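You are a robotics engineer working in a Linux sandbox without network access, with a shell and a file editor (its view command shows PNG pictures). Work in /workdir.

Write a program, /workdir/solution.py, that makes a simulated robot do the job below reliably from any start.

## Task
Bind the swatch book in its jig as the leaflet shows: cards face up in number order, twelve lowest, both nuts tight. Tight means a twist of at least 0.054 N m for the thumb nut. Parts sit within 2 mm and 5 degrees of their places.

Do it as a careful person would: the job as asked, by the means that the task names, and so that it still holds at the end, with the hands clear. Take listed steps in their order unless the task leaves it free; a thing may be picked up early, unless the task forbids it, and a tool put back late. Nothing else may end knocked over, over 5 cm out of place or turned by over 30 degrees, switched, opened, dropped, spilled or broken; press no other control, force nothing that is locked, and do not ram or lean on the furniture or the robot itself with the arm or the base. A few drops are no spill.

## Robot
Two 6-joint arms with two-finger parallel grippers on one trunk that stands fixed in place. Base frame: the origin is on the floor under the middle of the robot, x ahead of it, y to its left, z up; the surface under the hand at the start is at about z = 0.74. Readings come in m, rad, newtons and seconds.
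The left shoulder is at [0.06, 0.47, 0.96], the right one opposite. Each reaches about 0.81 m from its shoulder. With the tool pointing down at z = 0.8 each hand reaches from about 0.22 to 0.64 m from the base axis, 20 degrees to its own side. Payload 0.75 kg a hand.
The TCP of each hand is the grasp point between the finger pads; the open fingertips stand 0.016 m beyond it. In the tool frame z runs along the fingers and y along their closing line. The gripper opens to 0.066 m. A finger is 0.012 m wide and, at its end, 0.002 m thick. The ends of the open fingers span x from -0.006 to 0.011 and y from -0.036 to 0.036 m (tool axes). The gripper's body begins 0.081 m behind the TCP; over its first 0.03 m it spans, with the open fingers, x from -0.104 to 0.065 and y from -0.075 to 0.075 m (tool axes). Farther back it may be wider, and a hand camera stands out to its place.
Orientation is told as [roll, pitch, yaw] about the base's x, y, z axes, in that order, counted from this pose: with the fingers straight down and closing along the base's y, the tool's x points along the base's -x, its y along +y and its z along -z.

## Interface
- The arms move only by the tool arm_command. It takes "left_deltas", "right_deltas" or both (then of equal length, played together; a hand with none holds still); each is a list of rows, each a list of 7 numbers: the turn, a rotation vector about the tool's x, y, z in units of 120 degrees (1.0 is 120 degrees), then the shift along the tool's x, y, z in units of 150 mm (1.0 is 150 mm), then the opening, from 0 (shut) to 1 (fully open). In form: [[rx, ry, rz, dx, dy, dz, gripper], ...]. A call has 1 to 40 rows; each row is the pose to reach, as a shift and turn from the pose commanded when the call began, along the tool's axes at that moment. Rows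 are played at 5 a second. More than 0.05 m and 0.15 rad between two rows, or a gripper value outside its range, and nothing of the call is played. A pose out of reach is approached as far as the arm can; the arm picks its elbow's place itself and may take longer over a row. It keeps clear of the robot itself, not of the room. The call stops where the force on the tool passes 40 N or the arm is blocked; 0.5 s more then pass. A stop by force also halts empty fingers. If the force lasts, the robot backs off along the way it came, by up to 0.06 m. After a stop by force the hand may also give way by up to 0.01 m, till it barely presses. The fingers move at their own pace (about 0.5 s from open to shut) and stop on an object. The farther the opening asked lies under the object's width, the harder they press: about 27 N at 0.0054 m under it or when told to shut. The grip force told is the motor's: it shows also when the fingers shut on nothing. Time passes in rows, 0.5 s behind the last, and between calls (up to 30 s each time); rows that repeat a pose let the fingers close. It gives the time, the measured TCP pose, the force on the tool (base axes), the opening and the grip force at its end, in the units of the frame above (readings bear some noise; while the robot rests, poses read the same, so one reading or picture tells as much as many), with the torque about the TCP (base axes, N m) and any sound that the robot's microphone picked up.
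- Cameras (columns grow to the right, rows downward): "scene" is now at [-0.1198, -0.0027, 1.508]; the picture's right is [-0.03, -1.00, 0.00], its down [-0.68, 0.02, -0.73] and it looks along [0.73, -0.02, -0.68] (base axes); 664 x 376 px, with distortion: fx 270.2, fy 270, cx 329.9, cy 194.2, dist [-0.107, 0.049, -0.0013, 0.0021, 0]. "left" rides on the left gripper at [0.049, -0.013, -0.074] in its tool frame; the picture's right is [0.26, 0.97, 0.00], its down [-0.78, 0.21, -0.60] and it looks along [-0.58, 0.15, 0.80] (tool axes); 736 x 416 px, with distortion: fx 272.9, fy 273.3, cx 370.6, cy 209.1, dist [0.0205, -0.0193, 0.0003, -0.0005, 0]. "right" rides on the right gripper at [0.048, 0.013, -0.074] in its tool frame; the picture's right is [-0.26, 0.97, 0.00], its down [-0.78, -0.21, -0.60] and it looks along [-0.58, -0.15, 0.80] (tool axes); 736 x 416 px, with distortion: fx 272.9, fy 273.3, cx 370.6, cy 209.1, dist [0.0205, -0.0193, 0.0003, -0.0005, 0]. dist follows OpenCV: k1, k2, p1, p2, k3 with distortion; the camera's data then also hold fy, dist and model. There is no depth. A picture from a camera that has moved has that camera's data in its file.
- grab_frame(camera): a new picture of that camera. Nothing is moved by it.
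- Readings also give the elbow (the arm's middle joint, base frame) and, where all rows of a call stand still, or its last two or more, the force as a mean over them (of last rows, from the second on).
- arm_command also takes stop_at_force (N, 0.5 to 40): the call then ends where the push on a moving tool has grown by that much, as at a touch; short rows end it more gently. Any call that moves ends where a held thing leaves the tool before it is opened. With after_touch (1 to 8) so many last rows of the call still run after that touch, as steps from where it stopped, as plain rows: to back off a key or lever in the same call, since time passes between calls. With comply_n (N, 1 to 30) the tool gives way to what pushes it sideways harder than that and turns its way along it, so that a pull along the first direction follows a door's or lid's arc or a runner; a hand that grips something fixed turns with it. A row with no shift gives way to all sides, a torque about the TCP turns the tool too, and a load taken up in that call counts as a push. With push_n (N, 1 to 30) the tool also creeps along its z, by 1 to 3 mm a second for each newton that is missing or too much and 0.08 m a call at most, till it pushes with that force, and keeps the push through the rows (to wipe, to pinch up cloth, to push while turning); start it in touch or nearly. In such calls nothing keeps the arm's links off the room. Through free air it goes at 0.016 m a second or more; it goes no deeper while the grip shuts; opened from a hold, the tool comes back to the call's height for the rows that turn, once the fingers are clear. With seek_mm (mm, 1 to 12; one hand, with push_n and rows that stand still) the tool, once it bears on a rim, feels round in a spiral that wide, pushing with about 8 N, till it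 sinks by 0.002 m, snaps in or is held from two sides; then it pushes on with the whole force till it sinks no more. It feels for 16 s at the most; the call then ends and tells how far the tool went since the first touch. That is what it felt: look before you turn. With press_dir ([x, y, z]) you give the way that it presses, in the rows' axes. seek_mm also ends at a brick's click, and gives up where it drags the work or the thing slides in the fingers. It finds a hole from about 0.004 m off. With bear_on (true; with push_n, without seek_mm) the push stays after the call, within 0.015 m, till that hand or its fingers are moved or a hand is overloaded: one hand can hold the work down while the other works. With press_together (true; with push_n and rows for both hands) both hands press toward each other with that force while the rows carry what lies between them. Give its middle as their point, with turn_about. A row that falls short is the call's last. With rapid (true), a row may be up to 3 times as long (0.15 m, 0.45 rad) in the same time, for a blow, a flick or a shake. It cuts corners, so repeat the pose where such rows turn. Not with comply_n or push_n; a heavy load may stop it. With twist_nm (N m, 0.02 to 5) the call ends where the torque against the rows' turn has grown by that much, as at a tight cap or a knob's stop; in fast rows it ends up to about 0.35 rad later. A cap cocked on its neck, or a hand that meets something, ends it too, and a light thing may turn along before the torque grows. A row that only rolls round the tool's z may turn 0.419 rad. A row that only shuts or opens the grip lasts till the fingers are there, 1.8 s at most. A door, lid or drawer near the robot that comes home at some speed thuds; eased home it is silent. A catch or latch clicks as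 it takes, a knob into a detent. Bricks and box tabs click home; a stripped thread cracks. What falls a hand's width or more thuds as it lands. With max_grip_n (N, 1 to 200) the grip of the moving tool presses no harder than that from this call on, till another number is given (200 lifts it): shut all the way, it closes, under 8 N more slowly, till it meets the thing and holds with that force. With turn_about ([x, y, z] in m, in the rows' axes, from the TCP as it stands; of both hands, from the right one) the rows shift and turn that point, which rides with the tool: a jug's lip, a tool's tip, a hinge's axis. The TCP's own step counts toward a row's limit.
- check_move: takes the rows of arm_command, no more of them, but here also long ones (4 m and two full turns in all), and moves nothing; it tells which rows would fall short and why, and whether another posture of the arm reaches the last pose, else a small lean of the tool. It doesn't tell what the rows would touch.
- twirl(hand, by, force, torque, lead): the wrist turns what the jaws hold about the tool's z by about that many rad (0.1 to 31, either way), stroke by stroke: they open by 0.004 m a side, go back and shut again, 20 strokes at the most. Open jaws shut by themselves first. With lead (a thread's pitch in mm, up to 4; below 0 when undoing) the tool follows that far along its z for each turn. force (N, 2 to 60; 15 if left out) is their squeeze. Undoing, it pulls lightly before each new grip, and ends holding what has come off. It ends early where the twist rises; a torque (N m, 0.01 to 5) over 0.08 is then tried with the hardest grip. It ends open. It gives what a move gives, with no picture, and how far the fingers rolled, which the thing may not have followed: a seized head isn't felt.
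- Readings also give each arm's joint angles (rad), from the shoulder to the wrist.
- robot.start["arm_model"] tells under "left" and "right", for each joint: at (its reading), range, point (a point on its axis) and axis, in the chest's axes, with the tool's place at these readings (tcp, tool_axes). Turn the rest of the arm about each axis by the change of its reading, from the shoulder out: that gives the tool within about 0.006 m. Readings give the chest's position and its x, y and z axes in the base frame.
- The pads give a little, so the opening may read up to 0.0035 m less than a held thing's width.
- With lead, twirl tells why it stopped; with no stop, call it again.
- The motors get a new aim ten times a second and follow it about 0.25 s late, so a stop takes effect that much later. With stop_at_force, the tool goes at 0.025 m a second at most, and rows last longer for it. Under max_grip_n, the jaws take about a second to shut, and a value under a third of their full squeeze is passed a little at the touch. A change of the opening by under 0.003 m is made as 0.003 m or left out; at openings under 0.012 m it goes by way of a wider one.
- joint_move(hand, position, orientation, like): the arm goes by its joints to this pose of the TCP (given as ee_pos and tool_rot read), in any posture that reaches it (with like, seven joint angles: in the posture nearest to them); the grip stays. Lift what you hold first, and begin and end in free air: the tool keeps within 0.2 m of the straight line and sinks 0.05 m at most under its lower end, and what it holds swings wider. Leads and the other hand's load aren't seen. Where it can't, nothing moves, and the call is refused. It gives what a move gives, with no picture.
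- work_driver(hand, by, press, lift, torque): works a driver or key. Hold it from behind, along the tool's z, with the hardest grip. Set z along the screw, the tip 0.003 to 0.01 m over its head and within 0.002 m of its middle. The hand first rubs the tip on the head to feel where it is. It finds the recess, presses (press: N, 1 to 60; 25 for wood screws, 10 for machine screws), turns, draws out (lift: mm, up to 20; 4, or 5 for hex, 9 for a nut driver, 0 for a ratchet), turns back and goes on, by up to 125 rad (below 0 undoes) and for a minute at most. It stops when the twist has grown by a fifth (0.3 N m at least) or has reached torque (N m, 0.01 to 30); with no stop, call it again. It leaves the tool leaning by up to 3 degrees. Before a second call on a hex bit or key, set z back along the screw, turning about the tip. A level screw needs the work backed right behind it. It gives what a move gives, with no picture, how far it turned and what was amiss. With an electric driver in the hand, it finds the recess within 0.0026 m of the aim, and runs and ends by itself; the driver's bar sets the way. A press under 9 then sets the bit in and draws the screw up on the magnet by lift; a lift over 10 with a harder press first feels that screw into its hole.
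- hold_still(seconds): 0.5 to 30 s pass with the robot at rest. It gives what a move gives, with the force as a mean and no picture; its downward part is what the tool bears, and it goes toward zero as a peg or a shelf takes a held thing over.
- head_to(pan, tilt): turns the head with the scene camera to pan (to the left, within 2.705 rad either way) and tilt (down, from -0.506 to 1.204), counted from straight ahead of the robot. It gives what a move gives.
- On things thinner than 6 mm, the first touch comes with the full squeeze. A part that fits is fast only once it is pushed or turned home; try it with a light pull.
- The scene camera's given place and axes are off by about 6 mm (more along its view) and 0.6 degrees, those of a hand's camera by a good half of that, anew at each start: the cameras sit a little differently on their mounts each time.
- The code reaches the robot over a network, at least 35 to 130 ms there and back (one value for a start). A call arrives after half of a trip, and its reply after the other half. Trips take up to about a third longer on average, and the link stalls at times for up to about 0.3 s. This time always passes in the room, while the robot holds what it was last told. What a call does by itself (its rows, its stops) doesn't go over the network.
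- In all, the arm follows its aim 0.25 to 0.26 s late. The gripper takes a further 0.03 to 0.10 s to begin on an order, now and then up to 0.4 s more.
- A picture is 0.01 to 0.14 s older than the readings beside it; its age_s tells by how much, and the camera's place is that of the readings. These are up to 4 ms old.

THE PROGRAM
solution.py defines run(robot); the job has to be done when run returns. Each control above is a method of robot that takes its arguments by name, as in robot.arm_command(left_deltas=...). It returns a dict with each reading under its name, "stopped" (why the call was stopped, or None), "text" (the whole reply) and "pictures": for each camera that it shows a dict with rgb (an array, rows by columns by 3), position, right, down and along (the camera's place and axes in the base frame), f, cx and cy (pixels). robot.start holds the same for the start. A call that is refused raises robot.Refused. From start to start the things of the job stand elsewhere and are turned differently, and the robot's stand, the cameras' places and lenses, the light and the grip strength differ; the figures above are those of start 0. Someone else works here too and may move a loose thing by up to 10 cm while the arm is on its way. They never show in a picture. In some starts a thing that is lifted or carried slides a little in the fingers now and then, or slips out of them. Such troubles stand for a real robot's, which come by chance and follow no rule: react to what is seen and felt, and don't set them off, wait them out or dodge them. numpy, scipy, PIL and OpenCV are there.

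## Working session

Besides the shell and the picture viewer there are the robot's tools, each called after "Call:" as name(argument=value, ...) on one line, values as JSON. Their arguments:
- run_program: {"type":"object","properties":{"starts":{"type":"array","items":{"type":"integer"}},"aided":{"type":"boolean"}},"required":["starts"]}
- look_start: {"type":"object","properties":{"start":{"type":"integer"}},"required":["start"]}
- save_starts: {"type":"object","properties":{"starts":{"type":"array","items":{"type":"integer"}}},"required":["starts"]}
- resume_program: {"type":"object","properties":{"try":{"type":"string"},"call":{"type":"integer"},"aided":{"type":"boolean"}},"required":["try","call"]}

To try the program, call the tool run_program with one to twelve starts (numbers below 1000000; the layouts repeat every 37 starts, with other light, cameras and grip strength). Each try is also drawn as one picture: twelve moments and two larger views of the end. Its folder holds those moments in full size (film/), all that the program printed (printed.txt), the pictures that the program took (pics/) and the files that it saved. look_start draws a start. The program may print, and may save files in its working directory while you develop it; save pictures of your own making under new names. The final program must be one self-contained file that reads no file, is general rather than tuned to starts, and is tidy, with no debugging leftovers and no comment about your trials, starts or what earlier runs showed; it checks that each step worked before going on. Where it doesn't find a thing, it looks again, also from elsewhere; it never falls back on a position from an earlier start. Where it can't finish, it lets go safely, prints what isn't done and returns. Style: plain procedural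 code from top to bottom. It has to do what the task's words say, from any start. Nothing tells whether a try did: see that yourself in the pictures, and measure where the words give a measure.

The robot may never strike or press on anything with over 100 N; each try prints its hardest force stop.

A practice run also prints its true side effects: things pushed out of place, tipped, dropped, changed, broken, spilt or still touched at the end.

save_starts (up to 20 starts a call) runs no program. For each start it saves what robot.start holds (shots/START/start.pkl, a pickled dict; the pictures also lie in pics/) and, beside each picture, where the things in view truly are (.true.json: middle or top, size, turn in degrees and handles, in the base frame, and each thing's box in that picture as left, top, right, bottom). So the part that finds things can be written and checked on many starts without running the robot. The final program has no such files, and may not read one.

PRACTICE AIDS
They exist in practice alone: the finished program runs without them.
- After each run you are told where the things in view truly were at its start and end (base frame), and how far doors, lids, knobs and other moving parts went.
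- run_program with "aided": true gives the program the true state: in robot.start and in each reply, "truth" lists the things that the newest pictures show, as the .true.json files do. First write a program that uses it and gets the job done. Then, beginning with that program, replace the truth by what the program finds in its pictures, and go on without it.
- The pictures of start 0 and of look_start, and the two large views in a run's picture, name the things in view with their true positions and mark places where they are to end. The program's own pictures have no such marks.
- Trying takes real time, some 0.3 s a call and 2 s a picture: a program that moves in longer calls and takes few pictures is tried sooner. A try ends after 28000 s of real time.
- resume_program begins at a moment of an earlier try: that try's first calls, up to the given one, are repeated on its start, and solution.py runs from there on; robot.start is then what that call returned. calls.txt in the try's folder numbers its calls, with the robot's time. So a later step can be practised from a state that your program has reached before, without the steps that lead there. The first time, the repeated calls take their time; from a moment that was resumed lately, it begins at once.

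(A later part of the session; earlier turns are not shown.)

```bash
cd /workdir; cat src/j_job.py; cat main_dev.py; cat dev.py; cat ed.py
```

```text
# ---------------------------------------------------------------- bringing things within reach

def rests_on(thing, host):
    x, y, z = apply(inv(host.T) @ thing.T, footprint(thing.shape) - UP * thing.shape.thick).T
    return thing is not host and np.any(inside(x, y, host.shape.box, 1 * MM) & (np.abs(z) < 2 * MM))


def shove(arm, way):
    """Move over the table against a load, leading the hand on by what that holds it back.  Gives the way made."""
    start, goal = arm.T, shifted(arm.T, *way)
    creep(arm, goal, 6 * MM, free=False)
    creep(arm, shifted(goal, *np.clip((goal - arm.T)[:2, 3], -0.02, 0.02)), 4 * MM, free=False)
    move(arm, arm.T)
    return (arm.T - start)[:2, 3]


def drag(job, thing, way):
    """Grip the jig or a board and slide it over the table."""
    grasp = plan_grasp(job, thing, grasps(job, thing), [shifted(thing.T, *way)])
    if not grasp:
        raise Trouble(f"there is no way to take the {thing.name}")
    take_hold(job, thing, grasp)
    job.homes.setdefault(thing, thing.T)
    made = shove(grasp.arm, way)
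    for other in with_load(job, thing):
        other.T = shifted(other.T, *made)
    let_go(grasp.arm)


def clear_lane(job, carrier, shift):
    """Put aside the parts that lie on the table where the jig or a board is to slide."""
    for part in [job.bar, job.back] + job.nuts:
        places = [inv(shifted(carrier.T, x=x)) @ part.T for x in (shift / 3, shift)]
        if not part.placed and not board_under(job, part) \
                and any(inside(*apply(T, footprint(part.shape)).T[:2], carrier.shape.box, 12 * MM).any() for T in places):
            persist(job, part, put_aside, part, attempts=6)


def jig_draw(job):
    """How far the jig must come toward the robot for both hands to lay cards and for one to stand over the posts."""
    for draw in np.arange(0, 0.16, 0.005):
        back = shifted(job.jig.T, x=-draw) @ pose(UP * (JIG_BED + THICK))
        laying = [back @ hand_pose((20 * MM, 0, 0.06), 0, (0, np.sign(arm.shoulder[1]) * 25 * DEG, 0)) for arm in job.arms]
        turning = [back @ hand_pose(hole + UP * 0.07, 0) for hole in HOLES]
        if all(stretch(arm, hand) < REACH - 0.015 for arm, hand in zip(job.arms, laying)) \
                and all(min(stretch(arm, hand) for arm in job.arms) < REACH - 0.012 for hand in turning):
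            break
    return draw


def draw_jig(job):
    """Clear the way and draw the jig within reach of both hands."""
    draw = jig_draw(job)
    if draw > 8 * MM:
        clear_lane(job, job.jig, -draw)
        locate(job, job.jig)
        drag(job, job.jig, (-jig_draw(job), 0))
        locate(job, job.jig)
        if jig_draw(job) > 15 * MM:
            raise Moved("the jig has not come far enough")


def best_shift(job, board, part):
    """How far a board should slide away from the robot, or toward it, for a sheet on it to be in easy reach."""
    load = {thing: thing.T for thing in with_load(job, board)}
    costs = {}
    for shift in np.arange(-7, 5) * 0.01:
        for thing, T in load.items():
            thing.T = shifted(T, x=shift)
        grasp = plan_grasp(job, part, grasps(job, part), seats(job, part))
        costs[shift] = (grasp.total if grasp else 99) + abs(shift) / 0.02 + 2 * (shift != 0)
    for thing, T in load.items():
        thing.T = T
    shift = min(costs, key=costs.get)
    shift += 8 * MM * np.sign(shift)
    return shift if shift and plan_grasp(job, board, grasps(job, board), [shifted(board.T, x=shift)]) else 0.0


def shift_board(job, board, shift):
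    clear_lane(job, board, shift)
    locate_board(job, board)
    drag(job, board, (shift, 0))
    locate_board(job, board)


def push_back(job, thing):
    """Return the jig or a board to the place from which it was drawn."""
    for _ in range(3):
        way = (job.homes[thing] - thing.T)[:2, 3]
        if abs(way[0]) < 20 * MM or (thing is job.jig and way[0] < 0):
            return
        if thing is job.jig:
            locate_book(job)
            push = plan_grasp(job, thing, grasps(job, thing, grips=JIG_PUSHES), [shifted(thing.T, x=way[0])])
            if not push:
                raise Trouble("there is no way to push the jig back")
            reach_for(job, thing, push)
            made = shove(push.arm, (way[0] + 4 * MM, 0))
            for other in book_of(job):
                other.T = shifted(other.T, *made - (4 * MM, 0))
            move(push.arm, shifted(push.arm.T, x=-10 * MM), aloft(shifted(push.arm.T, x=-10 * MM)), step=10 * MM)
            locate_book(job)
        else:
            locate_board(job, thing)
            drag(job, thing, (job.homes[thing] - thing.T)[:2, 3])


# ---------------------------------------------------------------- the job

def make_job(robot):
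    job = Record(arms=[make_arm(robot, side) for side in ("left", "right")], homes={}, misses=[],
                 cards=[make_thing(f"card {number}", CARD, number) for number in range(12, 0, -1)],
                 back=make_thing("back cover", BACK), front=make_thing("front cover", FRONT), bar=make_thing("spine bar", BAR),
                 nuts=[make_thing(f"{which} nut", NUT) for which in ("first", "second")],
                 jig=make_thing("jig", JIG), leaflet=make_thing("leaflet", LEAFLET),
                 boards=[make_thing("left board", board_shape(RAILS)), make_thing("right board", board_shape(SHORT_RAILS))])
    job.parts = [job.back] + job.cards + [job.front, job.bar] + job.nuts
    job.things = job.parts + job.boards + [job.jig, job.leaflet]
    return job


def board_pose(cards):
    """The pose of a board, from those of its cards that lie on one grid."""
    def on_grid(anchor):
        places = [inv(anchor) @ T for T in cards]
        return np.array([T[:2, 3] for T in places if abs(yaw_of(T)) < 3 * DEG
                         and np.abs(wrap(T[:2, 3] / SLOTS * 2 * np.pi) * SLOTS / (2 * np.pi)).max() < 7 * MM])

    anchor = max(cards, key=lambda T: len(on_grid(T)))
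    middle = (on_grid(anchor).min(0) + on_grid(anchor).max(0)) / 2
    return level_pose(*apply(anchor, (*middle, 0))[:2], BOARD_TOP, np.median([yaw_of(T) for T in cards]))


def find_things(job):
    """Calibrate the arms on the cards and find all the other things."""
    places = survey(job.arms)
    for card in job.cards:
        card.T = places.get(card.number)
    ys = np.sort([T[1, 3] for T in places.values()])
    gap = np.diff(ys).argmax()
    for board, side in zip(job.boards, (1, -1)):
        board.T = board_pose([T for T in places.values() if side * (T[1, 3] - ys[gap:gap + 2].mean()) > 0])
    left, right = (board.T for board in job.boards)
    job.jig.T = level_pose(*(left + right)[:2, 3] / 2, TABLE + JIG_BASE, yaw_of(left + right))
    locate(job, job.jig)
    job.leaflet.T = level_pose(job.jig.T[0, 3] + 0.19, job.jig.T[1, 3], TABLE, np.pi / 2)
    search(job, [thing for thing in job.things if thing.T is None], job.boards[1].T[:3, 3])


def fetch(job, part):
    """Pick a part up so that the hand can put it into the book.  Gives the grasp."""
    for other in job.parts:
        if not other.placed and rests_on(other, part):
            persist(job, other, put_aside, other, attempts=6)
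    if part.shape in (LYING_NUT, STANDING_BAR):
        put_aside(job, part)
        raise Moved(f"the {part.name} has been laid on its face")
    goals, leans = seats(job, part), [0.0] if part.shape is NUT else LEANS
    grasp, board = plan_grasp(job, part, grasps(job, part, leans), goals), board_under(job, part)
    if part.shape in (CARD, FRONT) and board and (not grasp or grasp.total > 5) and (shift := best_shift(job, board, part)):
        shift_board(job, board, shift)
        raise Moved(f"the {part.name} has been brought within reach")
    if not grasp or (part.shape is NUT and likelihood(job, part, NUT, part.T) < 0.9):
        put_aside(job, part, goals, leans)
        raise Moved(f"the {part.name} has been laid ready")
    pick(job, part, grasp)
    return grasp


def fit_part(job, part):
    if not part.placed and not is_entered(job, part):
        grasp = fetch(job, part)
        if part.shape is NUT:
            start_nut(job, grasp.arm)
        else:
            insert(job, grasp.arm, grasp.goal)
    if part.shape is NUT:
        tighten(job, part)
    elif part is not job.back:
        press_home(job, part)
    part.placed = True


def withdraw(job):
    free_hands(job)
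    for arm in job.arms:
        park(arm)


def run(robot):
    job, done = make_job(robot), 0
    try:
        persist(job, None, find_things, attempts=2)
        persist(job, job.jig, draw_jig, attempts=4)
        for part in job.parts:
            persist(job, part, fit_part, part)
            done += 1
            if part in (job.bar, job.nuts[-1]):
                persist(job, job.jig, square_book, part is job.bar, attempts=3)
        for thing in job.homes:
            persist(job, thing, push_back, thing, attempts=3)
        persist(job, None, withdraw, attempts=3)
        print("The swatch book is bound.")
    except Trouble as trouble:
        print(f"Stopped: {trouble}.  Not done:", ", ".join(part.name for part in job.parts[done:]) or "tidying up")
        with contextlib.suppress(Trouble):
            persist(job, None, withdraw, attempts=3)
import sys,os
sys.path.insert(0,'/workdir')
from dev import *
RESUME=None
def run(robot):
    watch(robot);job=restore(robot,*RESUME) if RESUME else make_job(robot)
    try:
        if not RESUME:
            persist(job,None,find_things,attempts=2);checkpoint(job,'found')
        elif job.upset: recover(job,job.upset)
        if not job.back.placed:
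            persist(job,job.jig,draw_jig,attempts=4);checkpoint(job,'drawn')
        for part in job.parts:
            if not part.placed:
                persist(job,part,fit_part,part);checkpoint(job,part.name)
            if part in (job.bar,job.nuts[-1]) and not(part is job.bar and job.nuts[0].placed):
                persist(job,job.jig,square_book,part is job.bar,attempts=3);checkpoint(job,'squared')
        for thing in job.homes:
            persist(job,thing,push_back,thing,attempts=3);checkpoint(job,'back '+thing.name)
        persist(job,None,withdraw,attempts=3);log('DONE');print('DONE')
    except Exception:
        failed()
        try: withdraw(job)
        except Exception: pass
    finally:
        save()
# dev hooks: record views, compare with truth, checkpoints
import sys,pickle,time,copy,traceback,inspect
sys.path.insert(0,'/workdir')
import book
from book import *
np.set_printoptions(precision=2,suppress=True,linewidth=200)
NAMES='lemon ochre orange scarlet rose violet ultramarine turquoise sap burnt slate lamp'.split()
CAP=[2600,14000];VIEWS=[];TAG=[''];CALLS=[0];TR={};NOW=[0.0];CK={};T0=time.time()
def log(*a): print(f'[{CALLS[0]} {NOW[0]:.0f}s r{time.time()-T0:.0f} v{len(VIEWS)-1}]',*a,file=open('log.txt','a'))
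def hook(name):
    def deco(f):
        old=getattr(book,name);new=lambda *a,**k:f(old,*a,**k);setattr(book,name,new);globals()[name]=new;return new
    return deco
@hook('hand_view')
def _(old,arm):
    v=old(arm)
    VIEWS.append(dict(side=arm.side,q=arm.q,T=v.T,tool=arm.T,opening=arm.opening,lens={k:x for k,x in v.lens.items() if k!='rgb'},png=cv2.imencode('.png',v.lens['rgb'])[1],free=cv2.imencode('.png',v.free)[1],t=arm.reply['t'],tag=inspect.stack()[2].function,marks=[]))
    return v
SH={k:getattr(book,k) for k in'CARD FRONT BACK BAR NUT LYING_NUT JIG STANDING_BAR'.split()}
def shname(s): return next(k for k,v in SH.items() if v is s)
def desc(T): return f'{T[:3,3]*1e3-(0,0,740)} y{np.degrees(yaw_of(T)):.1f} t{np.degrees(tilt_of(T)):.1f}'
def tru(thing):
    t=TR.get(NAMES[thing.number-1] if thing.number else {'jig':'binding'}.get(thing.name,thing.name.split()[0]))
    return f" true {np.array(t['centre'])*1e3-(0,0,740)} y{(t['yaw']+360)%360-180:.1f} t{t.get('tilt')}" if t else ''
BEST=[None]
@hook('fit_thing')
def _(old,job,views,thing,*a,**k):
    f=old(job,views,thing,*a,**k)
    if BEST[0] is None or f.score>=BEST[0].score: BEST[0]=f
    return f
def best(thing):
    f=BEST[0];BEST[0]=None
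    if f is None: return 'none'
    VIEWS[-1]['marks'].append((shname(f.shape),f.T));return f's{f.score:.2f}/{f.support:.2f}/{f.seen:.2f}'+' LYING'*(f.shape is LYING_NUT)+' STANDING'*(f.shape is STANDING_BAR)
@hook('sight')
def _(old,job,view,thing):
    BEST[0]=None;was=thing.T;r=old(job,view,thing);log('sight',thing.name,r,best(thing),desc(thing.T),'d',(thing.T-was)[:3,3]*1e3,tru(thing),swatch_colour(view,thing.T) if thing.number else '');return r
@hook('close_look')
def _(old,job,thing,*a):
    BEST[0]=None;r=old(job,thing,*a);log('close',thing.name,f'{r:.2f}',best(thing),desc(thing.T) if r else a[0][:3,3],tru(thing));return r
@hook('fit_in_hand')
def _(old,job,arm):
    BEST[0]=None;was=arm.in_hand
    try: return old(job,arm)
    finally: d=difference(arm.in_hand,was);log('inhand',best(arm.held),'d',d[:3]*1e3,np.degrees(d[3:]),f'open {arm.opening*1e3:.1f} F{arm.reply[arm.side+"_gripper_force"]}')
@hook('sight_posts')
def _(old,job,view):
    was=job.back.T;EF.clear();r=old(job,view);VIEWS[-1]['marks'].append((stack_height(job),job.back.T));P=free_posts(job).mean(0)
    log('posts',r,'d',(apply(job.back.T,P)-apply(was,P))*1e3,f'y{np.degrees(yaw_of(job.back.T)):.1f} z{job.back.T[2,3]*1e3-740:.1f}',' '.join(f'{f.support:.2f}/{f.seen:.1f}' for f in EF));return r
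EF=[]
@hook('fit_edges')
def _(old,*a,**k):
    f=old(*a,**k);EF.append(f);del EF[:-5];return f
@hook('turn_nut')
def _(old,arm,nut,angle,tw):
    n=len(tw);z=arm.T[2,3]
    try: r=old(arm,nut,angle,tw);return r
    finally: log(f'turn seat {angle*1e3-740:.1f} idle {np.median(tw[:n]):.3f}',np.array(tw[n:]),f'nut {desc(nut.T)} tips {z*1e3-755.5:.1f}->{arm.T[2,3]*1e3-755.5:.1f} xy',(apply(arm.T,NUT_AXIS)[:2]-nut.T[:2,3])*1e3,f'open {arm.opening*1e3:.1f} F{arm.reply[arm.side+"_gripper_force"]}')
@hook('grip_nut')
def _(old,job,arm,nut,level):
    BEST[0]=None;was=nut.T;old(job,arm,nut,level);log('gripnut',best(nut),'d',(nut.T-was)[:3,3]*1e3,'in tool',(apply(inv(arm.T),nut.T[:3,3])-NUT_AXIS)[:2]*1e3)
@hook('roll')
def _(old,arm,a,*b):
    z=arm.T[2,3];r=old(arm,a,*b)
    if arm.held: log(f'roll {a:.1f} twist {r:.2f} dz {(arm.T[2,3]-z)*1e3:.1f} nut',desc(arm.T@arm.in_hand))
    return r
@hook('roll_back')
def _(old,arm,a):
    T=arm.T;old(arm,a);log('rollback drift',(apply(arm.T,NUT_AXIS)-apply(T,NUT_AXIS))*1e3,'bias',arm.bias/DEG)
@hook('comes_along')
def _(old,job,arm):
    T=arm.T;r=old(job,arm);log('PULL',r,(arm.T-T)[:3,3]*1e3);return r
@hook('pocket_offset')
def _(old,job):
    r=old(job);log('POCKET',r[:2,3]*1e3,f'{yaw_of(r)/DEG:.1f}');return r
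@hook('shove')
def _(old,arm,way):
    r=old(arm,way);log('shove',np.array(way)*1e3,r*1e3);return r
@hook('lose_aim')
def _(old,arm):
    log('ADRIFT',arm.side,inspect.stack()[4].function,inspect.stack()[5].function,desc(arm.T),str(arm.reply.get('stopped') or arm.reply.get('text'))[:100].replace('\n',' '));old(arm)
CR=[]
@hook('creep')
def _(old,arm,goal,*a,**k):
    old(arm,goal,*a,**k);CR.append((arm.T,(arm.q-joints_for(arm,goal,arm.q))/DEG))
@hook('settle')
def _(old,arm,goal,tol=1.5e-3,points=TIP,tries=6):
    c=CALLS[0];CR.clear();r=old(arm,goal,tol,points,tries)
    if len(CR)>8: log('slow',arm.side,' '.join(f'{off_by(goal,T,points,(1,1,.4))*1e3:.1f}' for T,q in CR),'q',np.array([q for T,q in CR]).round(2).tolist(),'slack',arm.slack/DEG)
    if tol<1.3e-3: log(f'settle {CALLS[0]-c} calls',(apply(arm.T,points)-apply(goal,points)).reshape(-1,3).mean(0)*1e3)
    return r
@hook('lower')
def _(old,arm,goal,*a):
    c=CALLS[0];old(arm,goal,*a)
    log(f'lower {CALLS[0]-c}',(apply(arm.T,TIP)-apply(goal,TIP))*1e3)
def said(*a):
    print(*a);log('TROUBLE',*a)
book.print=said
@hook('recover')
def _(old,job,thing):
    checkpoint(job,'upset',thing);old(job,thing)
@hook('reach_for')
def _(old,job,thing,g):
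    log('TAKE',thing.name,g.arm.side,f'cost{getattr(g,"total",0):.1f} lean{np.degrees(tilt_of(g.hand)):.0f} at',apply(g.hand,TIP)*1e3,f'w{getattr(g,"width",0)*1e3:.0f} o{g.opening*1e3:.0f}');old(job,thing,g)
def save(**k): pickle.dump(dict(views=VIEWS,ck=CK,truth=TR,**k),open('log.pkl','wb'))
def load_view(d):
    v=make_view(dict(d['lens'],rgb=cv2.imdecode(d['png'],1)),d['T']);v.free=cv2.imdecode(d['free'],0);v.tool=d['tool'];v.q=d['q'];v.opening=d['opening'];v.side=d['side'];v.tag=d.get('tag');v.marks=d.get('marks',[]);return v
def truth(r): return {t['name'].split()[0]:t for t in r.get('truth',[])}
def armstate(arm): return {k:copy.deepcopy(v) for k,v in vars(arm).items() if k not in('robot','reply','held','grasp','sightings','fingers')}
def checkpoint(job,name,upset=None):
    CK[CALLS[0]]=dict(arms=[armstate(a) for a in job.arms],things={t.name:(t.T,t.placed) for t in job.things},lying=[t.name for t in job.nuts if t.shape is LYING_NUT],
        held=[(a.held.name,{k:v for k,v in vars(a.grasp).items() if k!='arm'}) if a.held else None for a in job.arms],
        homes={t.name:T for t,T in job.homes.items()},upset=upset and upset.name,more={k:v for k,v in vars(job).items() if isinstance(v,(np.ndarray,float,int))})
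    log('CHECKPOINT',name,f'real {time.time()-T0:.0f}s')
    if name=='upset' or name in('found','spine bar'): save()
def restore(robot,run,call,start=None):
    c=pickle.load(open(f'/workdir/runs/{run}/log.pkl','rb'))['ck'][call]
    r=Record(start=pickle.load(open('/workdir/shots/0/start.pkl','rb')));job=make_job(r);by={t.name:t for t in job.things}
    for a,s,h in zip(job.arms,c['arms'],c['held']):
        vars(a).update(s);a.robot=robot;a.reply={'t':0,a.side+'_gripper_force':0}
        if h: a.held=by[h[0]];a.grasp=Record(arm=a,**h[1])
    for n,(T,p) in c['things'].items(): by[n].T,by[n].placed=T,p
    for n in c.get('lying',[]): by[n].shape=LYING_NUT
    job.homes={by[n]:T for n,T in c.get('homes',{}).items()};job.upset=by.get(c.get('upset'));vars(job).update(c['more']);CALLS[0]=call
    return job
def watch(robot):
    TR.update(truth(robot.start))
    for name in'arm_command grab_frame twirl hold_still joint_move'.split():
        def w(f):
            def g(**k):
                if CALLS[0]>CAP[0] or time.time()-T0>CAP[1]: raise RuntimeError('cap')
                CALLS[0]+=1;r=f(**k);TR.update(truth(r));NOW[0]=r.get('t',NOW[0]);return r
            return g
        setattr(robot,name,w(getattr(robot,name)))

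def failed():
    log(traceback.format_exc());print(traceback.format_exc().splitlines()[-1])
@hook('locate_board')
def _(old,job,b):
    was=b.T;old(job,b);log('BOARD',b.name,(b.T-was)[:2,3]*1e3,f'{(yaw_of(b.T)-yaw_of(was))/DEG:.1f}')
@hook('survey')
def _(old,arms):
    r=old(arms);a,b=({s.card for s in arm.sightings} for arm in arms);log('SURVEY',len(r),'common',len(a&b));return r
def sub(f,a,b,n=1):
    f=f if '.' in f else next(__import__('glob').iglob(f'/workdir/src/{f}_*.py'))
    s=open(f).read();assert a in s,(f,a[:70]);open(f,'w').write(s.replace(a,b) if n==0 else s.replace(a,b,n))
```

```bash
cd /workdir; cat src/b_arm.py; cat src/e_survey.py
```

```text
# ---------------------------------------------------------------- the arms

JOINTS = [0, 1, 3, 4, 5, 6]                     # the third of the seven readings is no joint
FINGERS_DOWN = np.diag([1.0, -1.0, -1.0])       # tool axes at yaw 0
WRIST = 0.2                                     # from the wrist's centre to the TCP
REACH = 0.592                                   # from the shoulder to the wrist's centre, elbow still bent
STRAIGHT_ARM = 0.604
FULL_OPENING = 0.066
TIP = np.array([3.5, 0.0, 15.5]) * MM           # middle between the fingertips, tool frame
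NUT_AXIS = np.array([2.5, 0.0, 15.5]) * MM      # where the axis of a held nut passes between them
FREE_AIR = TABLE + 0.1                          # over the posts and nuts of the book in its jig


def read_pose(reply, side):
    R = Rotation.from_euler("xyz", reply[side + "_tool_rot"]).as_matrix() @ np.diag([-1.0, 1.0, -1.0])
    return pose(reply[side + "_ee_pos"], R)


def camera_pose(picture):
    axes = np.stack([picture["right"], picture["down"], picture["along"]], 1)
    return pose(picture["position"], Rotation.from_matrix(axes).as_matrix())


def make_arm(robot, side):
    start = robot.start
    model, chest = start["arm_model"][side], np.array(start["chest position"])
    arm = Record(robot=robot, side=side, home=np.array(model["at"])[JOINTS],
                 limits=np.array(model["range"])[JOINTS], points=np.array(model["point"])[JOINTS] + chest,
                 axes=unit(np.array(model["axis"])[JOINTS]),
                 tool=pose(model["tcp"] + chest, Rotation.from_matrix(np.array(model["tool_axes"]).T).as_matrix()),
                 aim=read_pose(start, side), grip=FULL_OPENING, held=None, in_hand=None, adrift=False, shortfalls=[])
    arm.shoulder = arm.points[1]
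    arm.nominal_mount = inv(arm.aim) @ camera_pose(start["pictures"][side])
    set_errors(arm, np.zeros(18))
    # A joint rests at its aim minus bias, and short of that by slack; both are learnt on the way.
    arm.bias, arm.slack = np.array([[0, -0.4, 0.3, 0, -0.2, 0], [0.3, 0.7, 0.55, 0.2, 0.25, 0.3]]) * DEG
    take_reading(arm, start)
    return arm


def set_errors(arm, errors):
    """Take on 18 corrections: of the arm's footing, of its joints' zeros and of its camera's mount."""
    arm.footing = nudged(pose(arm.shoulder), errors[:6]) @ pose(-arm.shoulder)
    arm.errors, arm.zeros = errors, errors[6:12]
    arm.mount = nudged(arm.nominal_mount, errors[12:])


def forward(arm, q):
    """The tool's pose at joint angles q, and the Jacobian there."""
    T, axes, points = np.eye(4), np.empty((6, 3)), np.empty((6, 3))
    for k in range(6):
        axes[k], points[k] = T[:3, :3] @ arm.axes[k], T[:3, :3] @ arm.points[k] + T[:3, 3]
        R = turn(arm.axes[k] * (q[k] - arm.home[k]))
        T = T @ pose(arm.points[k] - R @ arm.points[k], R)
    T = T @ arm.tool
    return T, np.vstack([np.cross(axes, T[:3, 3] - points).T, axes.T])


def inverse(arm, T, q, zeros=0.0):
    """The joint angles near q that give pose T, or come closest to it."""
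    for _ in range(25):
        now, J = forward(arm, q + zeros)
        miss = difference(T, now)
        if np.abs(miss).max() < 1e-5:
            break
        step = np.linalg.solve(J.T @ J + 1e-6 * np.eye(6), J.T @ miss)
        q = np.clip(q + step / max(1.0, np.abs(step).max() / 0.4), *arm.limits.T + [[0.012], [-0.012]])
    return q


def true_pose(arm, q):
    return arm.footing @ forward(arm, q + arm.zeros)[0]


def joints_for(arm, T, q):
    """The joint angles near q that truly put the hand at T, or as close to it as the straight arm gets."""
    T = inv(arm.footing) @ T
    away = wrist_centre(T) - arm.shoulder
    return inverse(arm, shifted(T, *unit(away) * min(0.0, STRAIGHT_ARM - norm(away))), q, arm.zeros)


def take_reading(arm, reply):
    arm.q = inverse(arm, read_pose(reply, arm.side), np.array(reply[arm.side + "_joint angles"])[JOINTS])
    arm.T = true_pose(arm, arm.q)
    arm.opening = reply[arm.side + "_opening"]
    arm.reply = reply


def wrist_centre(T):
    return T[:3, 3] - WRIST * T[:3, 2]


def stretch(arm, T):
    return norm(wrist_centre(T) - arm.shoulder)


def hand_pose(tips, yaw, lean=(0, 0, 0)):
    """The pose with the fingertips at a point, the camera on the side of yaw, then leant by a turn vector."""
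    R = turn(lean) @ turn(UP * yaw) @ FINGERS_DOWN
    return pose(np.asarray(tips) - R @ TIP, R)


def roll_and_lean(arm, T):
    """A hand pose as the wrist's roll away from its middle position, and the lean."""
    lean = turn_onto(-UP, T[:3, 2])
    return wrap(yaw_of(turn(-lean) @ T[:3, :3]) - facing_yaw(arm, wrist_centre(T))), lean


def facing_yaw(arm, point):
    """The yaw at which the hand has its camera toward its shoulder."""
    return np.arctan2(*(arm.shoulder - point)[1::-1])


def too_near(T):
    """Would the gripper meet the robot's body?"""
    x, _, z = apply(T, [(0, 0, -0.09), (-0.104, 0, -0.16)]).T
    return np.any((x < (0.25, 0.175)) & (z < TABLE + 0.23))


def leant_into_reach(arm, T, pivot):
    """T leant about a point as far as it takes to reach it."""
    axis = np.array([0, 1.0, 0]) if too_near(T) else unit(np.cross(pivot - arm.shoulder, UP))
    for angle in np.arange(0, 56, 2) * DEG:
        leant = pose(pivot, turn(axis * angle)) @ pose(-pivot) @ T
        if stretch(arm, leant) <= REACH - 0.02 and not too_near(leant):
            break
    return leant


def way_between(arm, A, B, step):
    """Poses on a straight way from A to B.  The hand rolls the way round that its wrist allows."""
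    (roll_a, lean_a), (roll_b, lean_b) = roll_and_lean(arm, A), roll_and_lean(arm, B)
    yaw_a, yaw_b = (yaw_of(turn(-lean) @ T[:3, :3]) for lean, T in ((lean_a, A), (lean_b, B)))
    swing = roll_b - roll_a + wrap(yaw_b - yaw_a - roll_b + roll_a)
    tips_a, tips_b = apply(A, TIP), apply(B, TIP)
    count = int(max(norm(tips_b - tips_a) / step, np.hypot(swing, norm(lean_b - lean_a)) / 0.09)) + 1
    return [hand_pose(tips_a + t * (tips_b - tips_a), yaw_a + t * swing, lean_a + t * (lean_b - lean_a))
            for t in np.arange(1, count + 1) / count]


def lose_aim(arm):
    """Estimate the commanded pose after the robot has changed it."""
    arm.aim, arm.adrift = forward(arm, arm.q + arm.bias)[0], True


def renew_aim(arm):
    """In free air, command the aim outright, so that it is known exactly again."""
    angles = Rotation.from_matrix(arm.aim[:3, :3] @ np.diag([-1.0, 1.0, -1.0])).as_euler("xyz")
    with contextlib.suppress(arm.robot.Refused):
        take_reading(arm, arm.robot.joint_move(hand=arm.side, position=arm.aim[:3, 3].tolist(), orientation=angles.tolist(),
                                               like=np.insert(arm.q, 2, 0.0).tolist()))
        arm.adrift = False


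def command(arm, aims, **options):
    """Command the aims, one to a row, and tell if all of them were in reach."""
    for first in range(0, len(aims), 40):
        part = aims[first:first + 40]
        steps = [inv(arm.aim) @ aim for aim in part]
        rows = [[*map(float, np.r_[turn_vector(S[:3, :3]) / (120 * DEG), S[:3, 3] / 0.15]), arm.grip / FULL_OPENING]
                for S in steps]
        try:
            reply = arm.robot.arm_command(**{arm.side + "_deltas": rows}, **options)
        except arm.robot.Refused as refusal:
            raise Trouble(f"the {arm.side} arm refuses a move: {refusal}") from None
        take_reading(arm, reply)
        arm.aim = part[-1]
        if reply["stopped"] or "out of reach" in reply["text"]:
            lose_aim(arm)
            if reply["stopped"]:
                raise Trouble(reply["stopped"].split(";")[0])
            return False
    return True


def play(arm, way):
    """Command a way of joint angles, with rows put between those that are too far apart."""
    aims = [arm.aim]
    for q in way:
        last, step = aims[-1], difference(forward(arm, q)[0], aims[-1])
        count = int(max(norm(step[:3]) / 0.045, norm(step[3:]) / 0.14)) + 1
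        aims += [nudged(last, step * k / count) for k in range(1, count + 1)]
    return command(arm, aims[1:])


def joint_way(arm, goals, step):
    """Joint angles along straight ways through the goals."""
    way, T = [arm.q], arm.T
    for goal in goals:
        for waypoint in way_between(arm, T, goal, step):
            way.append(joints_for(arm, waypoint, way[-1]))
        T = goal
    return way[1:]


def move(arm, *goals, step=0.03):
    """Go briskly through the goals, as far as they are in reach.  The hand ends some millimetres off."""
    play(arm, [q + arm.bias for q in joint_way(arm, goals, step)])


def creep(arm, goal, step=2.5 * MM, free=True):
    """Go slowly to a goal, leading each joint by what friction holds it back.  Moves in free air teach that lead."""
    way = joint_way(arm, [goal], step)
    sense = np.tanh((way[-1] - arm.q) / (0.07 * DEG))
    if not play(arm, [q + arm.bias + arm.slack * sense for q in way]):
        arm.shortfalls.append(wrist_centre(goal))
        raise Trouble(f"the {arm.side} arm falls short")
    if free:
        lag = np.clip(way[-1] - arm.q, -0.6 * DEG, 0.6 * DEG)
        arm.bias = np.clip(arm.bias + 0.28 * lag, -1.5 * DEG, 1.5 * DEG)
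        arm.slack = np.clip(arm.slack + 0.22 * lag * sense, 0.1 * DEG, 1.3 * DEG)


def off_by(goal, T, points=TIP, weights=1.0):
    """How far points of something at T are from where the goal has them."""
    return norm((apply(goal, points) - apply(T, points)) * weights, axis=-1).max()


def settle(arm, goal, tolerance=1.5 * MM, points=TIP, tries=6):
    """Creep until the readings have the hand at the goal.  The height counts for less, and late tries may be less exact."""
    for count in range(tries + 8):
        creep(arm, goal)
        if off_by(goal, arm.T, points, (1, 1, 0.4)) < tolerance * (1 + 0.12 * max(0, count + 3 - tries)):
            return


def lower(arm, goal, step=2.5 * MM):
    """Creep down to a goal at which the hand may touch something, and press a little if it falls short."""
    creep(arm, goal, step, free=False)
    short = arm.T[2, 3] - goal[2, 3]
    if short > 0.7 * MM:
        creep(arm, shifted(goal, z=-min(short, 2.5 * MM)), free=False)


def set_grip(arm, opening, force=200):
    arm.grip = float(np.clip(opening, 0, FULL_OPENING))
    command(arm, [arm.aim], max_grip_n=force)


def wrist_roll(arm):
    """How far the last joint has rolled the hand about its own z."""
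    return arm.q[5] * np.sign(arm.axes[5] @ arm.tool[:3, 2])


def roll(arm, angle, about=NUT_AXIS):
    """Roll the hand along its own z about a point, and give the twist that the wrist then holds."""
    count = int(abs(angle) / 0.41) + 1
    command(arm, [arm.aim @ pose(about, turn(UP * angle * k / count)) @ pose(-about) for k in range(1, count + 1)])
    return -np.dot(arm.reply[arm.side + "_ft_torque"], arm.T[:3, 2])


def roll_back(arm, angle):
    """Roll the empty hand to an angle.  That shakes the other joints to where they truly rest, which teaches their bias."""
    q = arm.q
    move(arm, arm.T)
    roll(arm, angle - wrist_roll(arm))
    arm.bias[:5] = np.clip(arm.bias - 0.8 * (arm.q - q), -1.5 * DEG, 1.5 * DEG)[:5]


def aloft(T):
    """T raised until the fingertips pass over everything."""
    return shifted(T, z=max(0.0, FREE_AIR - apply(T, TIP)[2]))


def choose_opening(arm, opening):
    """Set the opening for the next moves, once the fingers are clear of whatever is still between them."""
    if abs(opening - arm.grip) > 1 * MM and apply(arm.T, TIP)[2] < FREE_AIR - 5 * MM:
        move(arm, aloft(arm.T))
    arm.grip = opening


def park(arm):
    """Draw the hand up and out of the way of the other arm."""
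    rest = hand_pose((0.3, arm.shoulder[1], 0.95), np.pi)
    if norm(rest[:3, 3] - arm.T[:3, 3]) > 0.03:
        move(arm, aloft(arm.T), rest, step=0.04)


def travel(job, arm, goal):
    """Bring a hand to a pose, with the other arm parked.  An empty hand goes high; a load goes no higher than it must."""
    for other in job.arms:
        if other is not arm:
            park(other)
    if arm.adrift and not arm.held:
        move(arm, aloft(arm.T))
        renew_aim(arm)
    if arm.held:
        way = [arm.T] + way_between(arm, arm.T, goal, 0.03)
        levels = np.array([T[2, 3] + headroom(job, arm, T, 25 * MM) + 20 * MM for T in way])
        move(arm, *[shifted(T, z=max(0.0, levels[max(k - 1, 0):k + 2].max() - T[2, 3])) for k, T in enumerate(way)], goal,
             step=0.04)
    else:
        move(arm, aloft(arm.T), aloft(goal), goal)


# ---------------------------------------------------------------- survey: the cards' places and the arms' errors

# The swatch of cards 1 to 12 as the leaflet shows it, as a share of the card's white.
SWATCH_COLOURS = np.array([[1.0, 1.0, 0.39], [0.92, 0.73, 0.29], [1.0, 0.57, 0.29], [0.97, 0.26, 0.28],
                           [1.0, 0.66, 0.79], [0.62, 0.34, 0.78], [0.22, 0.32, 0.83], [0.31, 0.86, 0.88],
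                           [0.37, 0.67, 0.29], [0.63, 0.35, 0.25], [0.76, 0.78, 0.83], [0.3, 0.29, 0.31]])
ERROR_SIZES = np.r_[[6 * MM] * 3, [0.6 * DEG] * 3, [1.5 * DEG] * 6, [4 * MM] * 3, [0.25 * DEG] * 3]


def view_pose(arm, point, yaw, distance, lean=(0, 0, 0)):
    """A pose from which the hand's camera sees a point clear of the fingers."""
    R = turn(lean) @ turn(UP * yaw) @ FINGERS_DOWN
    return leant_into_reach(arm, pose(point - R @ (0.049 - 0.36 * distance, 0, distance - 0.074), R), np.asarray(point))


def swatch_colour(view, T):
    """A card's swatch as a share of its white; None if too little of it is in sight."""
    swatch, face = patch(view, "colour", T, np.array([-12, 36, -20, 10]) * MM), patch(view, "colour", T, rectangle(15, 0, 70, 53))
    return np.median(swatch, 0) / np.percentile(face, 85, axis=0) if len(swatch) > 100 else None


def colour_miss(colour, swatch):
    """How far a colour is from a swatch, whatever the exposure has done to its depth."""
    return norm(colour - swatch ** np.linspace(0.9, 2.6, 18)[:, None], axis=1).min()


def sighting(view, fit, floor, **more):
    """A fitted pose in the camera's frame, with the matrix that turns a miss in its own axes into standard errors."""
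    axes = np.kron(np.eye(2), fit.T[:3, :3])
    spread = axes.T @ inv(fit.information + np.eye(6)) @ axes + np.diag(np.repeat(floor, 3) ** 2)
    return Record(T=inv(view.T) @ fit.T, scale=np.linalg.cholesky(inv(spread)).T, **more)


def sight_fingers(arm):
    """Measure the camera's place on its hand by the outline of the fingers, before another background if need be."""
    for place in (arm.T, shifted(arm.T, x=0.12), shifted(arm.T, z=0.08)):
        move(arm, place)
        view, shape = make_view(hand_view(arm).lens, arm.nominal_mount), finger_shape(arm.opening)
        fits = [fit_edges([view], shape, pose(shift), [6 * MM] * 3 + [0.25 * DEG] * 3, True)
                for shift in itertools.product(np.array([0, -5, 5, -10, 10]) * MM, repeat=3)]
        fit = max(fits, key=lambda fit: fit.support)
        if fit.support > 0.8:
            break
    else:
        raise Trouble(f"the {arm.side} camera does not show its fingers")
    arm.fingers, arm.sightings = sighting(view, fit, (0.05 * MM, 0.1 * DEG)), []
    set_errors(arm, np.r_[np.zeros(12), difference(inv(arm.fingers.T), arm.nominal_mount)])


def sight_cards(view, cards):
    """Add the cards in a view to the arm's sightings, and those not seen before to the list of cards."""
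    for guess in find_pattern(view, CARD, "white", (*view.T[:2, 3], ON_RAILS), 0.4)[:18]:
        fit = fit_edges([view], CARD, guess, [10 * MM] * 3 + [5 * DEG] * 3)
        colour, ray = swatch_colour(view, fit.T), view.T[:3, 3] - fit.T[:3, 3]
        if fit.support < 0.8 or fit.seen < 0.6 or colour is None or norm(ray) > 0.5 or unit(ray)[2] < 0.5:
            continue
        costs = [norm(card.T[:2, 3] - fit.T[:2, 3]) / 0.1 + norm(card.colours[0] - colour) / 0.5 for card in cards]
        if min(costs, default=1) >= 1:
            cards.append(Record(T=level_pose(*fit.T[:2, 3], ON_RAILS, yaw_of(fit.T)), colours=[]))
            costs.append(0)
        cards[np.argmin(costs)].colours.append(colour)
        view.arm.sightings.append(sighting(view, fit, (0.2 * MM, 0.1 * DEG), q=tuple(view.q), card=np.argmin(costs)))


def calibrate(arms, cards):
    """Find the arms' errors and the cards' places that explain all sightings.  Gives the typical misfit."""
    def miss(seen, T):
        D = inv(seen.T) @ T
        error = seen.scale @ np.r_[D[:3, 3], cv2.Rodrigues(D[:3, :3])[0][:, 0]]
        return error / (1 + error @ error / 30) ** 0.25

    def misses(unknowns):
        result = []
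        for card, (x, y, yaw) in zip(cards, unknowns[18 * len(arms):].reshape(-1, 3)):
            card.T = level_pose(x, y, ON_RAILS, yaw)
        for arm, errors in zip(arms, unknowns[:18 * len(arms)].reshape(-1, 18)):
            set_errors(arm, errors)
            cameras = {q: inv(true_pose(arm, q) @ arm.mount) for q in {seen.q for seen in arm.sightings}}
            result += [errors / ERROR_SIZES, miss(arm.fingers, inv(arm.mount))]
            result += [miss(seen, cameras[seen.q] @ cards[seen.card].T) for seen in arm.sightings]
        return np.concatenate(result)

    first = np.concatenate([arm.errors for arm in arms] + [(*card.T[:2, 3], yaw_of(card.T)) for card in cards])
    misfit = misses(least_squares(misses, first, x_scale=0.01, ftol=1e-3, max_nfev=12).x)
    for arm in arms:
        take_reading(arm, arm.reply)
    return np.sqrt(np.mean(misfit ** 2))


def survey(arms):
    """Look at the cards from many postures.  Gives their poses by number and leaves the arms calibrated."""
    cards = []

    def look(arm, *place):
        move(arm, view_pose(arm, *place))
        sight_cards(hand_view(arm), cards)

    for arm in arms:
        park(arm)
        sight_fingers(arm)
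    for arm in arms:
        side = np.sign(arm.shoulder[1])
        for x, y in ((0.38, 0.3), (0.28, 0.2), (0.46, 0.15)):
            look(arm, (x, side * y, ON_RAILS), np.pi, 0.32)
            calibrate(arms, cards)
        if not cards:
            raise Trouble("no cards are in sight")
        places = np.array([card.T[:3, 3] for card in cards])
        middle = places[np.argsort(-side * places[:, 1])[:4]].mean(0)
        for x, y, yaw, distance, lean in ((-.04, -.12, 90, .22, (0, 0)), (.02, -.06, 90, .17, (20, 0)),
                                          (-.06, .0, 90, .16, (-20, 10)), (.0, .0, 135, .25, (0, -25)),
                                          (-.06, .0, 180, .15, (0, 15)), (.0, -.04, 235, .2, (15, -10)),
                                          (-.04, -.08, 270, .17, (-15, 0))):
            look(arm, middle + (x, side * y, 0), yaw * DEG, distance, np.r_[lean, 0] * DEG)
        for beyond, yaw in ((0.36, 180), (0.42, 180 - side * 45)):      # cards that the other arm sees too
            look(arm, (middle[0] - 0.05, middle[1] - side * beyond, ON_RAILS), yaw * DEG, 0.25)
        if calibrate(arms, cards) > 2.0:
            raise Trouble(f"the {arm.side} arm's pictures do not agree with its readings")
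        park(arm)
    colours = np.array([np.median(card.colours, 0) for card in cards])
    found, numbers = linear_sum_assignment(norm(colours[:, None] - SWATCH_COLOURS, axis=2))
    return {number + 1: cards[k].T for k, number in zip(found, numbers)}
```

```bash
cd /workdir; ls runs/038_start184; head -c 1500 runs/038_start184/calls.txt; ls runs/038_start184/pics | head -5; ls runs/038_start184/pics | wc -l; cat runs/038_start184/pics/$(ls runs/038_start184/pics | grep json | sed -n 10p) | head -c 1200; df -h /workdir | tail -1
```

```text
calls.txt
film
film.png
log.pkl
log.txt
pics
printed.txt
solution.py
1 2.2 s arm_command
2 3.0 s arm_command
3 3.1 s grab_frame
4 7.8 s arm_command
5 8.6 s arm_command
6 8.7 s grab_frame
7 12.1 s arm_command
8 12.2 s grab_frame
9 14.6 s arm_command
10 14.7 s grab_frame
11 17.4 s arm_command
12 17.5 s grab_frame
13 22.6 s arm_command
14 22.7 s grab_frame
15 24.8 s arm_command
16 24.9 s grab_frame
17 27.6 s arm_command
18 27.7 s grab_frame
19 31.0 s arm_command
20 31.1 s grab_frame
21 34.6 s arm_command
22 34.6 s grab_frame
23 38.2 s arm_command
24 38.3 s grab_frame
25 41.3 s arm_command
26 41.4 s grab_frame
27 45.9 s arm_command
28 46.0 s grab_frame
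29 48.8 s arm_command
30 48.9 s grab_frame
31 53.7 s arm_command
32 55.5 s arm_command
33 55.6 s grab_frame
34 59.2 s arm_command
35 59.3 s grab_frame
36 64.1 s arm_command
37 64.2 s grab_frame
38 70.1 s arm_command
39 70.2 s grab_frame
40 72.2 s arm_command
41 72.3 s grab_frame
42 74.9 s arm_command
43 75.0 s grab_frame
44 78.4 s arm_command
45 78.5 s grab_frame
46 82.0 s arm_command
47 82.1 s grab_frame
48 85.7 s arm_command
49 85.8 s grab_frame
50 88.8 s arm_command
51 88.9 s grab_frame
52 93.7 s arm_command
53 93.8 s grab_frame
54 96.5 s arm_command
55 96.6 s grab_frame
56 103.0 s arm_command
57 107.1 s arm_command
58 107.1 s grab_frame
59 110.9 s arm_command
60 111.0 s grab_frame
61 114.4 s arm_command
62 116.4 s arm_command
63 116.5 s grab_frame
64 120.0 s arm_command
65 120.1 s grab_frame
66 124.0 s arm_command
67 124.1 s grab_frame
68 129.0 s arm_command
69 129.1 s grab_frame
70 133.2 s arm_000_left.json
000_left.png
000_right.json
000_right.png
000_scene.json
472
{"position": [0.5005, 0.3785, 0.9453], "right": [0.9682, 0.2366, 0.0806], "down": [0.2104, -0.9456, 0.2483], "along": [0.1349, -0.2234, -0.9653], "f": 272.9, "cx": 370.6, "cy": 209.1, "fy": 273.3, "dist": [0.0205, -0.0193, 0.0003, -0.0005, 0], "model": "radial", "age_s": 0.051}/dev/vda        252G   11G   71G  13% /
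```

```bash
cd /workdir; cat src/c_vision.py
```

```text
# ---------------------------------------------------------------- pictures

CONTRAST = 0.04                                 # a channel's change per pixel that counts as a clear edge

# One finger in the tool frame, y counted from its inner face: three straight edges and the corners of its hull.
FINGER_EDGES = np.array([[[8.9, 3.5, 13.1], [14.3, 14.2, -12.8]], [[0.0, -0.1, 15.4], [6.0, -0.1, 15.4]],
                         [[-17.4, 4.3, -30.0], [-2.9, 0.3, 10.5]]]) * MM
FINGER_HULLS = [np.array([[8.3, 2.3, 16], [8.3, 0, 16], [-1, 0, 16], [22, 31, -53], [-27, 0, -62], [22, 0, -53]]) * MM,
                np.array([[25, 0, -45], [30, 0, -53], [26, 28, -45], [31, 28, -53], [0, 36, -75], [-27, 0, -62],
                          [5, 0, -80]]) * MM]


def make_view(picture, T):
    rgb = picture["rgb"].astype(np.float32)
    return Record(lens=picture, T=T, rgb=rgb, free=np.ones(rgb.shape[:2], np.uint8), channels={})


def hand_view(arm):
    """A picture from the hand's camera, with the fingers masked out."""
    view = make_view(arm.robot.grab_frame(camera=arm.side)["pictures"][arm.side], arm.T @ arm.mount)
    view.arm, view.q, view.tool, view.opening = arm, arm.q, arm.T, arm.opening
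    for hull, side in itertools.product(FINGER_HULLS, (1, -1)):
        mask_out(view, apply(arm.T, (hull + (0, arm.opening / 2, 0)) * (1, side, 1)), 4)
    return view


def project(view, points):
    """Pixels of points in the base frame."""
    p = (points - view.T[:3, 3]) @ view.T[:3, :3]
    x, y = (p[..., k] / np.maximum(p[..., 2], 1e-3) for k in (0, 1))
    lens = view.lens
    k1, k2, p1, p2, k3 = lens["dist"]
    r = np.minimum(x * x + y * y, 3.0)
    radial = 1 + r * (k1 + r * (k2 + r * k3))
    xc, yc = np.clip(x, -2, 2), np.clip(y, -2, 2)
    u = lens["cx"] + lens["f"] * (x * radial + 2 * p1 * xc * yc + p2 * (r + 2 * xc * xc))
    v = lens["cy"] + lens["fy"] * (y * radial + 2 * p2 * xc * yc + p1 * (r + 2 * yc * yc))
    return np.clip(np.stack([u, v], -1), -2e4, 2e4)


def sample(image, pixels):
    """Values of an image at a two-dimensional array of pixels; zero outside it."""
    if not pixels.size:
        return np.zeros(pixels.shape[:2] + image.shape[2:])
    return cv2.remap(image, pixels.astype(np.float32), None, cv2.INTER_LINEAR)


def mask_out(view, corners, margin):
    """Mark the convex body with these corners as hiding what is behind it."""
    points = np.concatenate([a + np.linspace(0, 1, 8)[:, None] * (b - a) for a, b in itertools.combinations(corners, 2)])
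    points = points[(points - view.T[:3, 3]) @ view.T[:3, 2] > 5 * MM]
    if len(points):
        hull = cv2.convexHull(project(view, points).round().astype(np.int32))
        cv2.fillConvexPoly(view.free, hull, 0)
        cv2.polylines(view.free, [hull], True, 0, 2 * margin)


def channel(view, name):
    """The picture in colour, or as one number a pixel in which a material stands out as high."""
    if name not in view.channels:
        smooth = cv2.GaussianBlur(view.rgb, (0, 0), 0.7) / 255
        r, g, b = cv2.split(smooth)
        view.channels[name] = {"colour": lambda: smooth,
                               "white": lambda: np.minimum(np.minimum(r, g), b),
                               "dark": lambda: 1 - np.maximum(np.maximum(r, g), b),
                               "navy": lambda: 1.5 * (b - r) / (b + r + 0.12),
                               "only navy": lambda: np.clip(channel(view, "navy"), 0.15, 0.45),
                               "red": lambda: 2.5 * (r - g) / (r + g + 0.12),
                               "brass": lambda: (g - b) / (g + b + 0.12)}[name]()
    return view.channels[name]


def unhidden(view, pixels):
    return sample(view.free.astype(np.float32), pixels) > 0.99


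def patch(view, name, T, box):
    """A channel's values over a rectangle of a part's face, as far as that is in sight."""
    x, y = np.meshgrid(np.linspace(*box[:2], 24), np.linspace(*box[2:], 12))
    pixels = project(view, apply(T, np.stack([x, y, 0 * x], -1)))
    return sample(channel(view, name), pixels)[unhidden(view, pixels)]


# ---------------------------------------------------------------- finding a shape in a picture

def find_pattern(view, shape, name, centre, span):
    """Match a shape's pattern in a channel as seen from above, on the level of a centre and within span of it.

    Gives the poses that match, the best first.
    """
    grid, yaws = shape.grid, shape.yaws
    half = int(shape.radius / grid) + 1
    xs, ys = (centre[k] + grid * np.arange(-int(span / grid) - half, int(span / grid) + half + 1) for k in (0, 1))
    pixels = project(view, np.stack(np.broadcast_arrays(xs[:, None], ys[None], centre[2]), -1))
    seen = unhidden(view, pixels).astype(np.float32)
    image = sample(channel(view, name), pixels) * seen
    u, v = np.mgrid[-half:half + 1, -half:half + 1] * grid
    scores = []
    for yaw in yaws:
        value, weight = shape.pattern(u * np.cos(yaw) + v * np.sin(yaw), v * np.cos(yaw) - u * np.sin(yaw))
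        n, a, aa, b, bb, ab = (cv2.matchTemplate(i, (weight * k).astype(np.float32), cv2.TM_CCORR) for i, k in (
            (seen, 1), (image, 1), (image * image, 1), (seen, value), (seen, value * value), (image, value)))
        n = np.maximum(n, 1.0)
        spread = (aa - a * a / n + n * CONTRAST ** 2) * (bb - b * b / n + n * 0.003)
        scores.append((ab - a * b / n) / np.sqrt(np.maximum(spread, 1e-9)) * np.minimum(1, n / weight.sum() / 0.5))
    best, which = np.max(scores, 0), np.argmax(scores, 0)
    size = 2 * (half // 3) + 1
    peaks = np.argwhere((best == cv2.dilate(best, np.ones((size, size)))) & (best > 0.3))
    return [level_pose(xs[i + half], ys[j + half], centre[2], yaws[which[i, j]])
            for i, j in sorted(peaks, key=lambda peak: -best[tuple(peak)])]


def line_edge(a, b, spacing=3 * MM):
    """Points and directions along an edge.  Seen from the camera, the higher values lie to an edge's left."""
    a, b = np.asarray(a, float), np.asarray(b, float)
    count = max(2, int(norm(b - a) / spacing))
    return np.hstack([a + (np.arange(count)[:, None] + 0.5) / count * (b - a), np.tile(unit(b - a), (count, 1))])


def ring_edge(centre, radius, count):
    angle = np.linspace(0, 2 * np.pi, count, endpoint=False)[:, None]
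    out = np.hstack([np.cos(angle), np.sin(angle), 0 * angle])
    return np.hstack([centre + radius * out, np.cross(UP, out)])


def cylinder_edges(top, radius, height, eye, count):
    """The outline of an upright cylinder as seen from an eye."""
    ring, down = ring_edge(top, radius, count), UP * height
    near = ((ring[:, :2] - top[:2]) * (eye[:2] - ring[:, :2])).sum(1) > 0
    ring[near, :3] -= down
    spacing = 2 * np.pi * radius / count * norm(eye - top) / max(norm((eye - top)[:2]), 1 * MM)
    side = radius * unit(np.cross(UP, eye - top))
    if spacing > height / 2:
        return ring
    return np.vstack([ring, line_edge(top - side, top - side - down, spacing),
                      line_edge(top + side - down, top + side, spacing)])


def box_edges(x0, x1, y0, y1, z=0.0, eye=None, depth=0.0, spacing=3 * MM):
    """The rim of a rectangle; with an eye, the outline of the box of that depth under it."""
    corners = np.array([[x1, y0, z], [x1, y1, z], [x0, y1, z], [x0, y0, z]])
    edges = []
    for a, b in zip(corners, np.roll(corners, -1, 0)):
        near = eye is not None and np.cross(b - a, UP) @ (eye - a) > 0
        edges.append(line_edge(a - UP * depth * near, b - UP * depth * near, spacing))
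    return np.vstack(edges)


def flipped(edges):
    return edges * (1, 1, 1, -1, -1, -1)


def measure_edges(view, name, edges, T, radius):
    """Look for edges in a channel, within a radius of where pose T has them.

    Gives, for the points in sight, their places in the shape, their pixels as found, their normals and strengths.
    """
    at = project(view, apply(T, edges[:, :3]))
    along = unit(project(view, apply(T, edges[:, :3] + 0.1 * MM * edges[:, 3:])) - at)
    normal = np.stack([along[:, 1], -along[:, 0]], 1)
    offsets = np.arange(-radius - 1, radius + 1.01, 0.5)
    pixels = at[:, None] + normal[:, None] * offsets[:, None]
    free, profile = unhidden(view, pixels), sample(channel(view, name), pixels)
    slope = profile[:, 2:] - profile[:, :-2]
    slope = (norm(slope, axis=2) if name == "colour" else slope) * (free[:, 2:] & free[:, :-2]) / CONTRAST
    nearness = 1 - 0.6 * (offsets[2:-2] / radius) ** 2
    crest = (slope[:, 1:-1] >= slope[:, :-2]) & (slope[:, 1:-1] >= slope[:, 2:])
    k = (np.tanh(slope[:, 1:-1] / 3) * crest * nearness).argmax(1) + 1
    low, peak, high = (slope[np.arange(len(k)), k + d] for d in (-1, 0, 1))
    offset = offsets[k + 1] + np.clip(0.25 * (low - high) / np.minimum(low - 2 * peak + high, -1e-6), -0.5, 0.5)
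    middle = len(offsets) // 2
    seen = free[:, middle - 3:middle + 4].all(1)
    return Record(view=view, points=edges[seen, :3], pixels=(at + normal * offset[:, None])[seen], normals=normal[seen],
                  strength=(peak * crest[np.arange(len(k)), k - 1])[seen], count=len(edges))


def fit_edges(views, shape, guess, doubt, close=False, axes=np.eye(3)):
    """The pose that lays the shape's edges on those in the views.  doubt is the guess's standard error along and about the axes.

    The result also tells what share of the edges is in sight, what share of those was found, and the fit's information.
    Of three kinds of edges one may be missing.  Close by, edges are sought farther off and any kind may be out of sight.
    """
    T, kinds = guess, len(shape.channels)
    swell = np.zeros(kinds)                     # by how many pixels each channel's high areas spread
    frame = block_diag(axes, axes, np.eye(kinds))
    prior = frame @ np.diag(np.r_[doubt, [0.4] * kinds] ** -2.0) @ frame.T
    for radius in (14, 9, 5, 3, 2, 2) if close else (8, 5, 3, 2, 2):
        found = [measure_edges(view, name, edges, T, radius) for view in views
                 for name, edges in zip(shape.channels, shape.edges(apply(inv(T), view.T[:3, 3])))]
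        strength = np.concatenate([f.strength for f in found])
        kind = np.eye(kinds)[np.concatenate([np.full(len(f.points), k % kinds) for k, f in enumerate(found)])]
        if len(strength) < 6:
            return Record(T=guess, seen=0.0, support=0.0, information=prior[:6, :6])

        def misses(T):
            return kind @ swell + np.concatenate([((project(f.view, apply(T, f.points)) - f.pixels) * f.normals).sum(1)
                                                  for f in found])

        miss = misses(T)
        J = np.column_stack([(misses(nudged(T, step)) - miss) / 1e-5 for step in 1e-5 * np.eye(6)] + [kind])
        for scale in (radius / 2, radius / 3, radius / 4):
            weight = np.clip(strength, 0, 1) ** 2 / (1 + (miss / scale) ** 2) ** 2 / (2 * scale) ** 2
            information = J.T @ (J * weight[:, None])
            step = -np.linalg.solve(information + prior, J.T @ (weight * miss) + prior @ np.r_[difference(T, guess), swell])
            T, swell = nudged(T, step), swell + step[6:]
            miss = misses(T)
    good = (np.abs(miss) < 1.0 + 0.4 * (close or len(views) > 1)) & (strength > 0.5)
    support = np.sort((good @ kind + 1 + 3 * close) / (kind.sum(0) + 2 + 2 * close))[kinds // 3]
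    return Record(T=T, seen=len(good) / sum(f.count for f in found), support=(support + good.mean()) / 2 if close else support,
                  information=inv(inv(information + prior)[:6, :6]) - prior[:6, :6])
```

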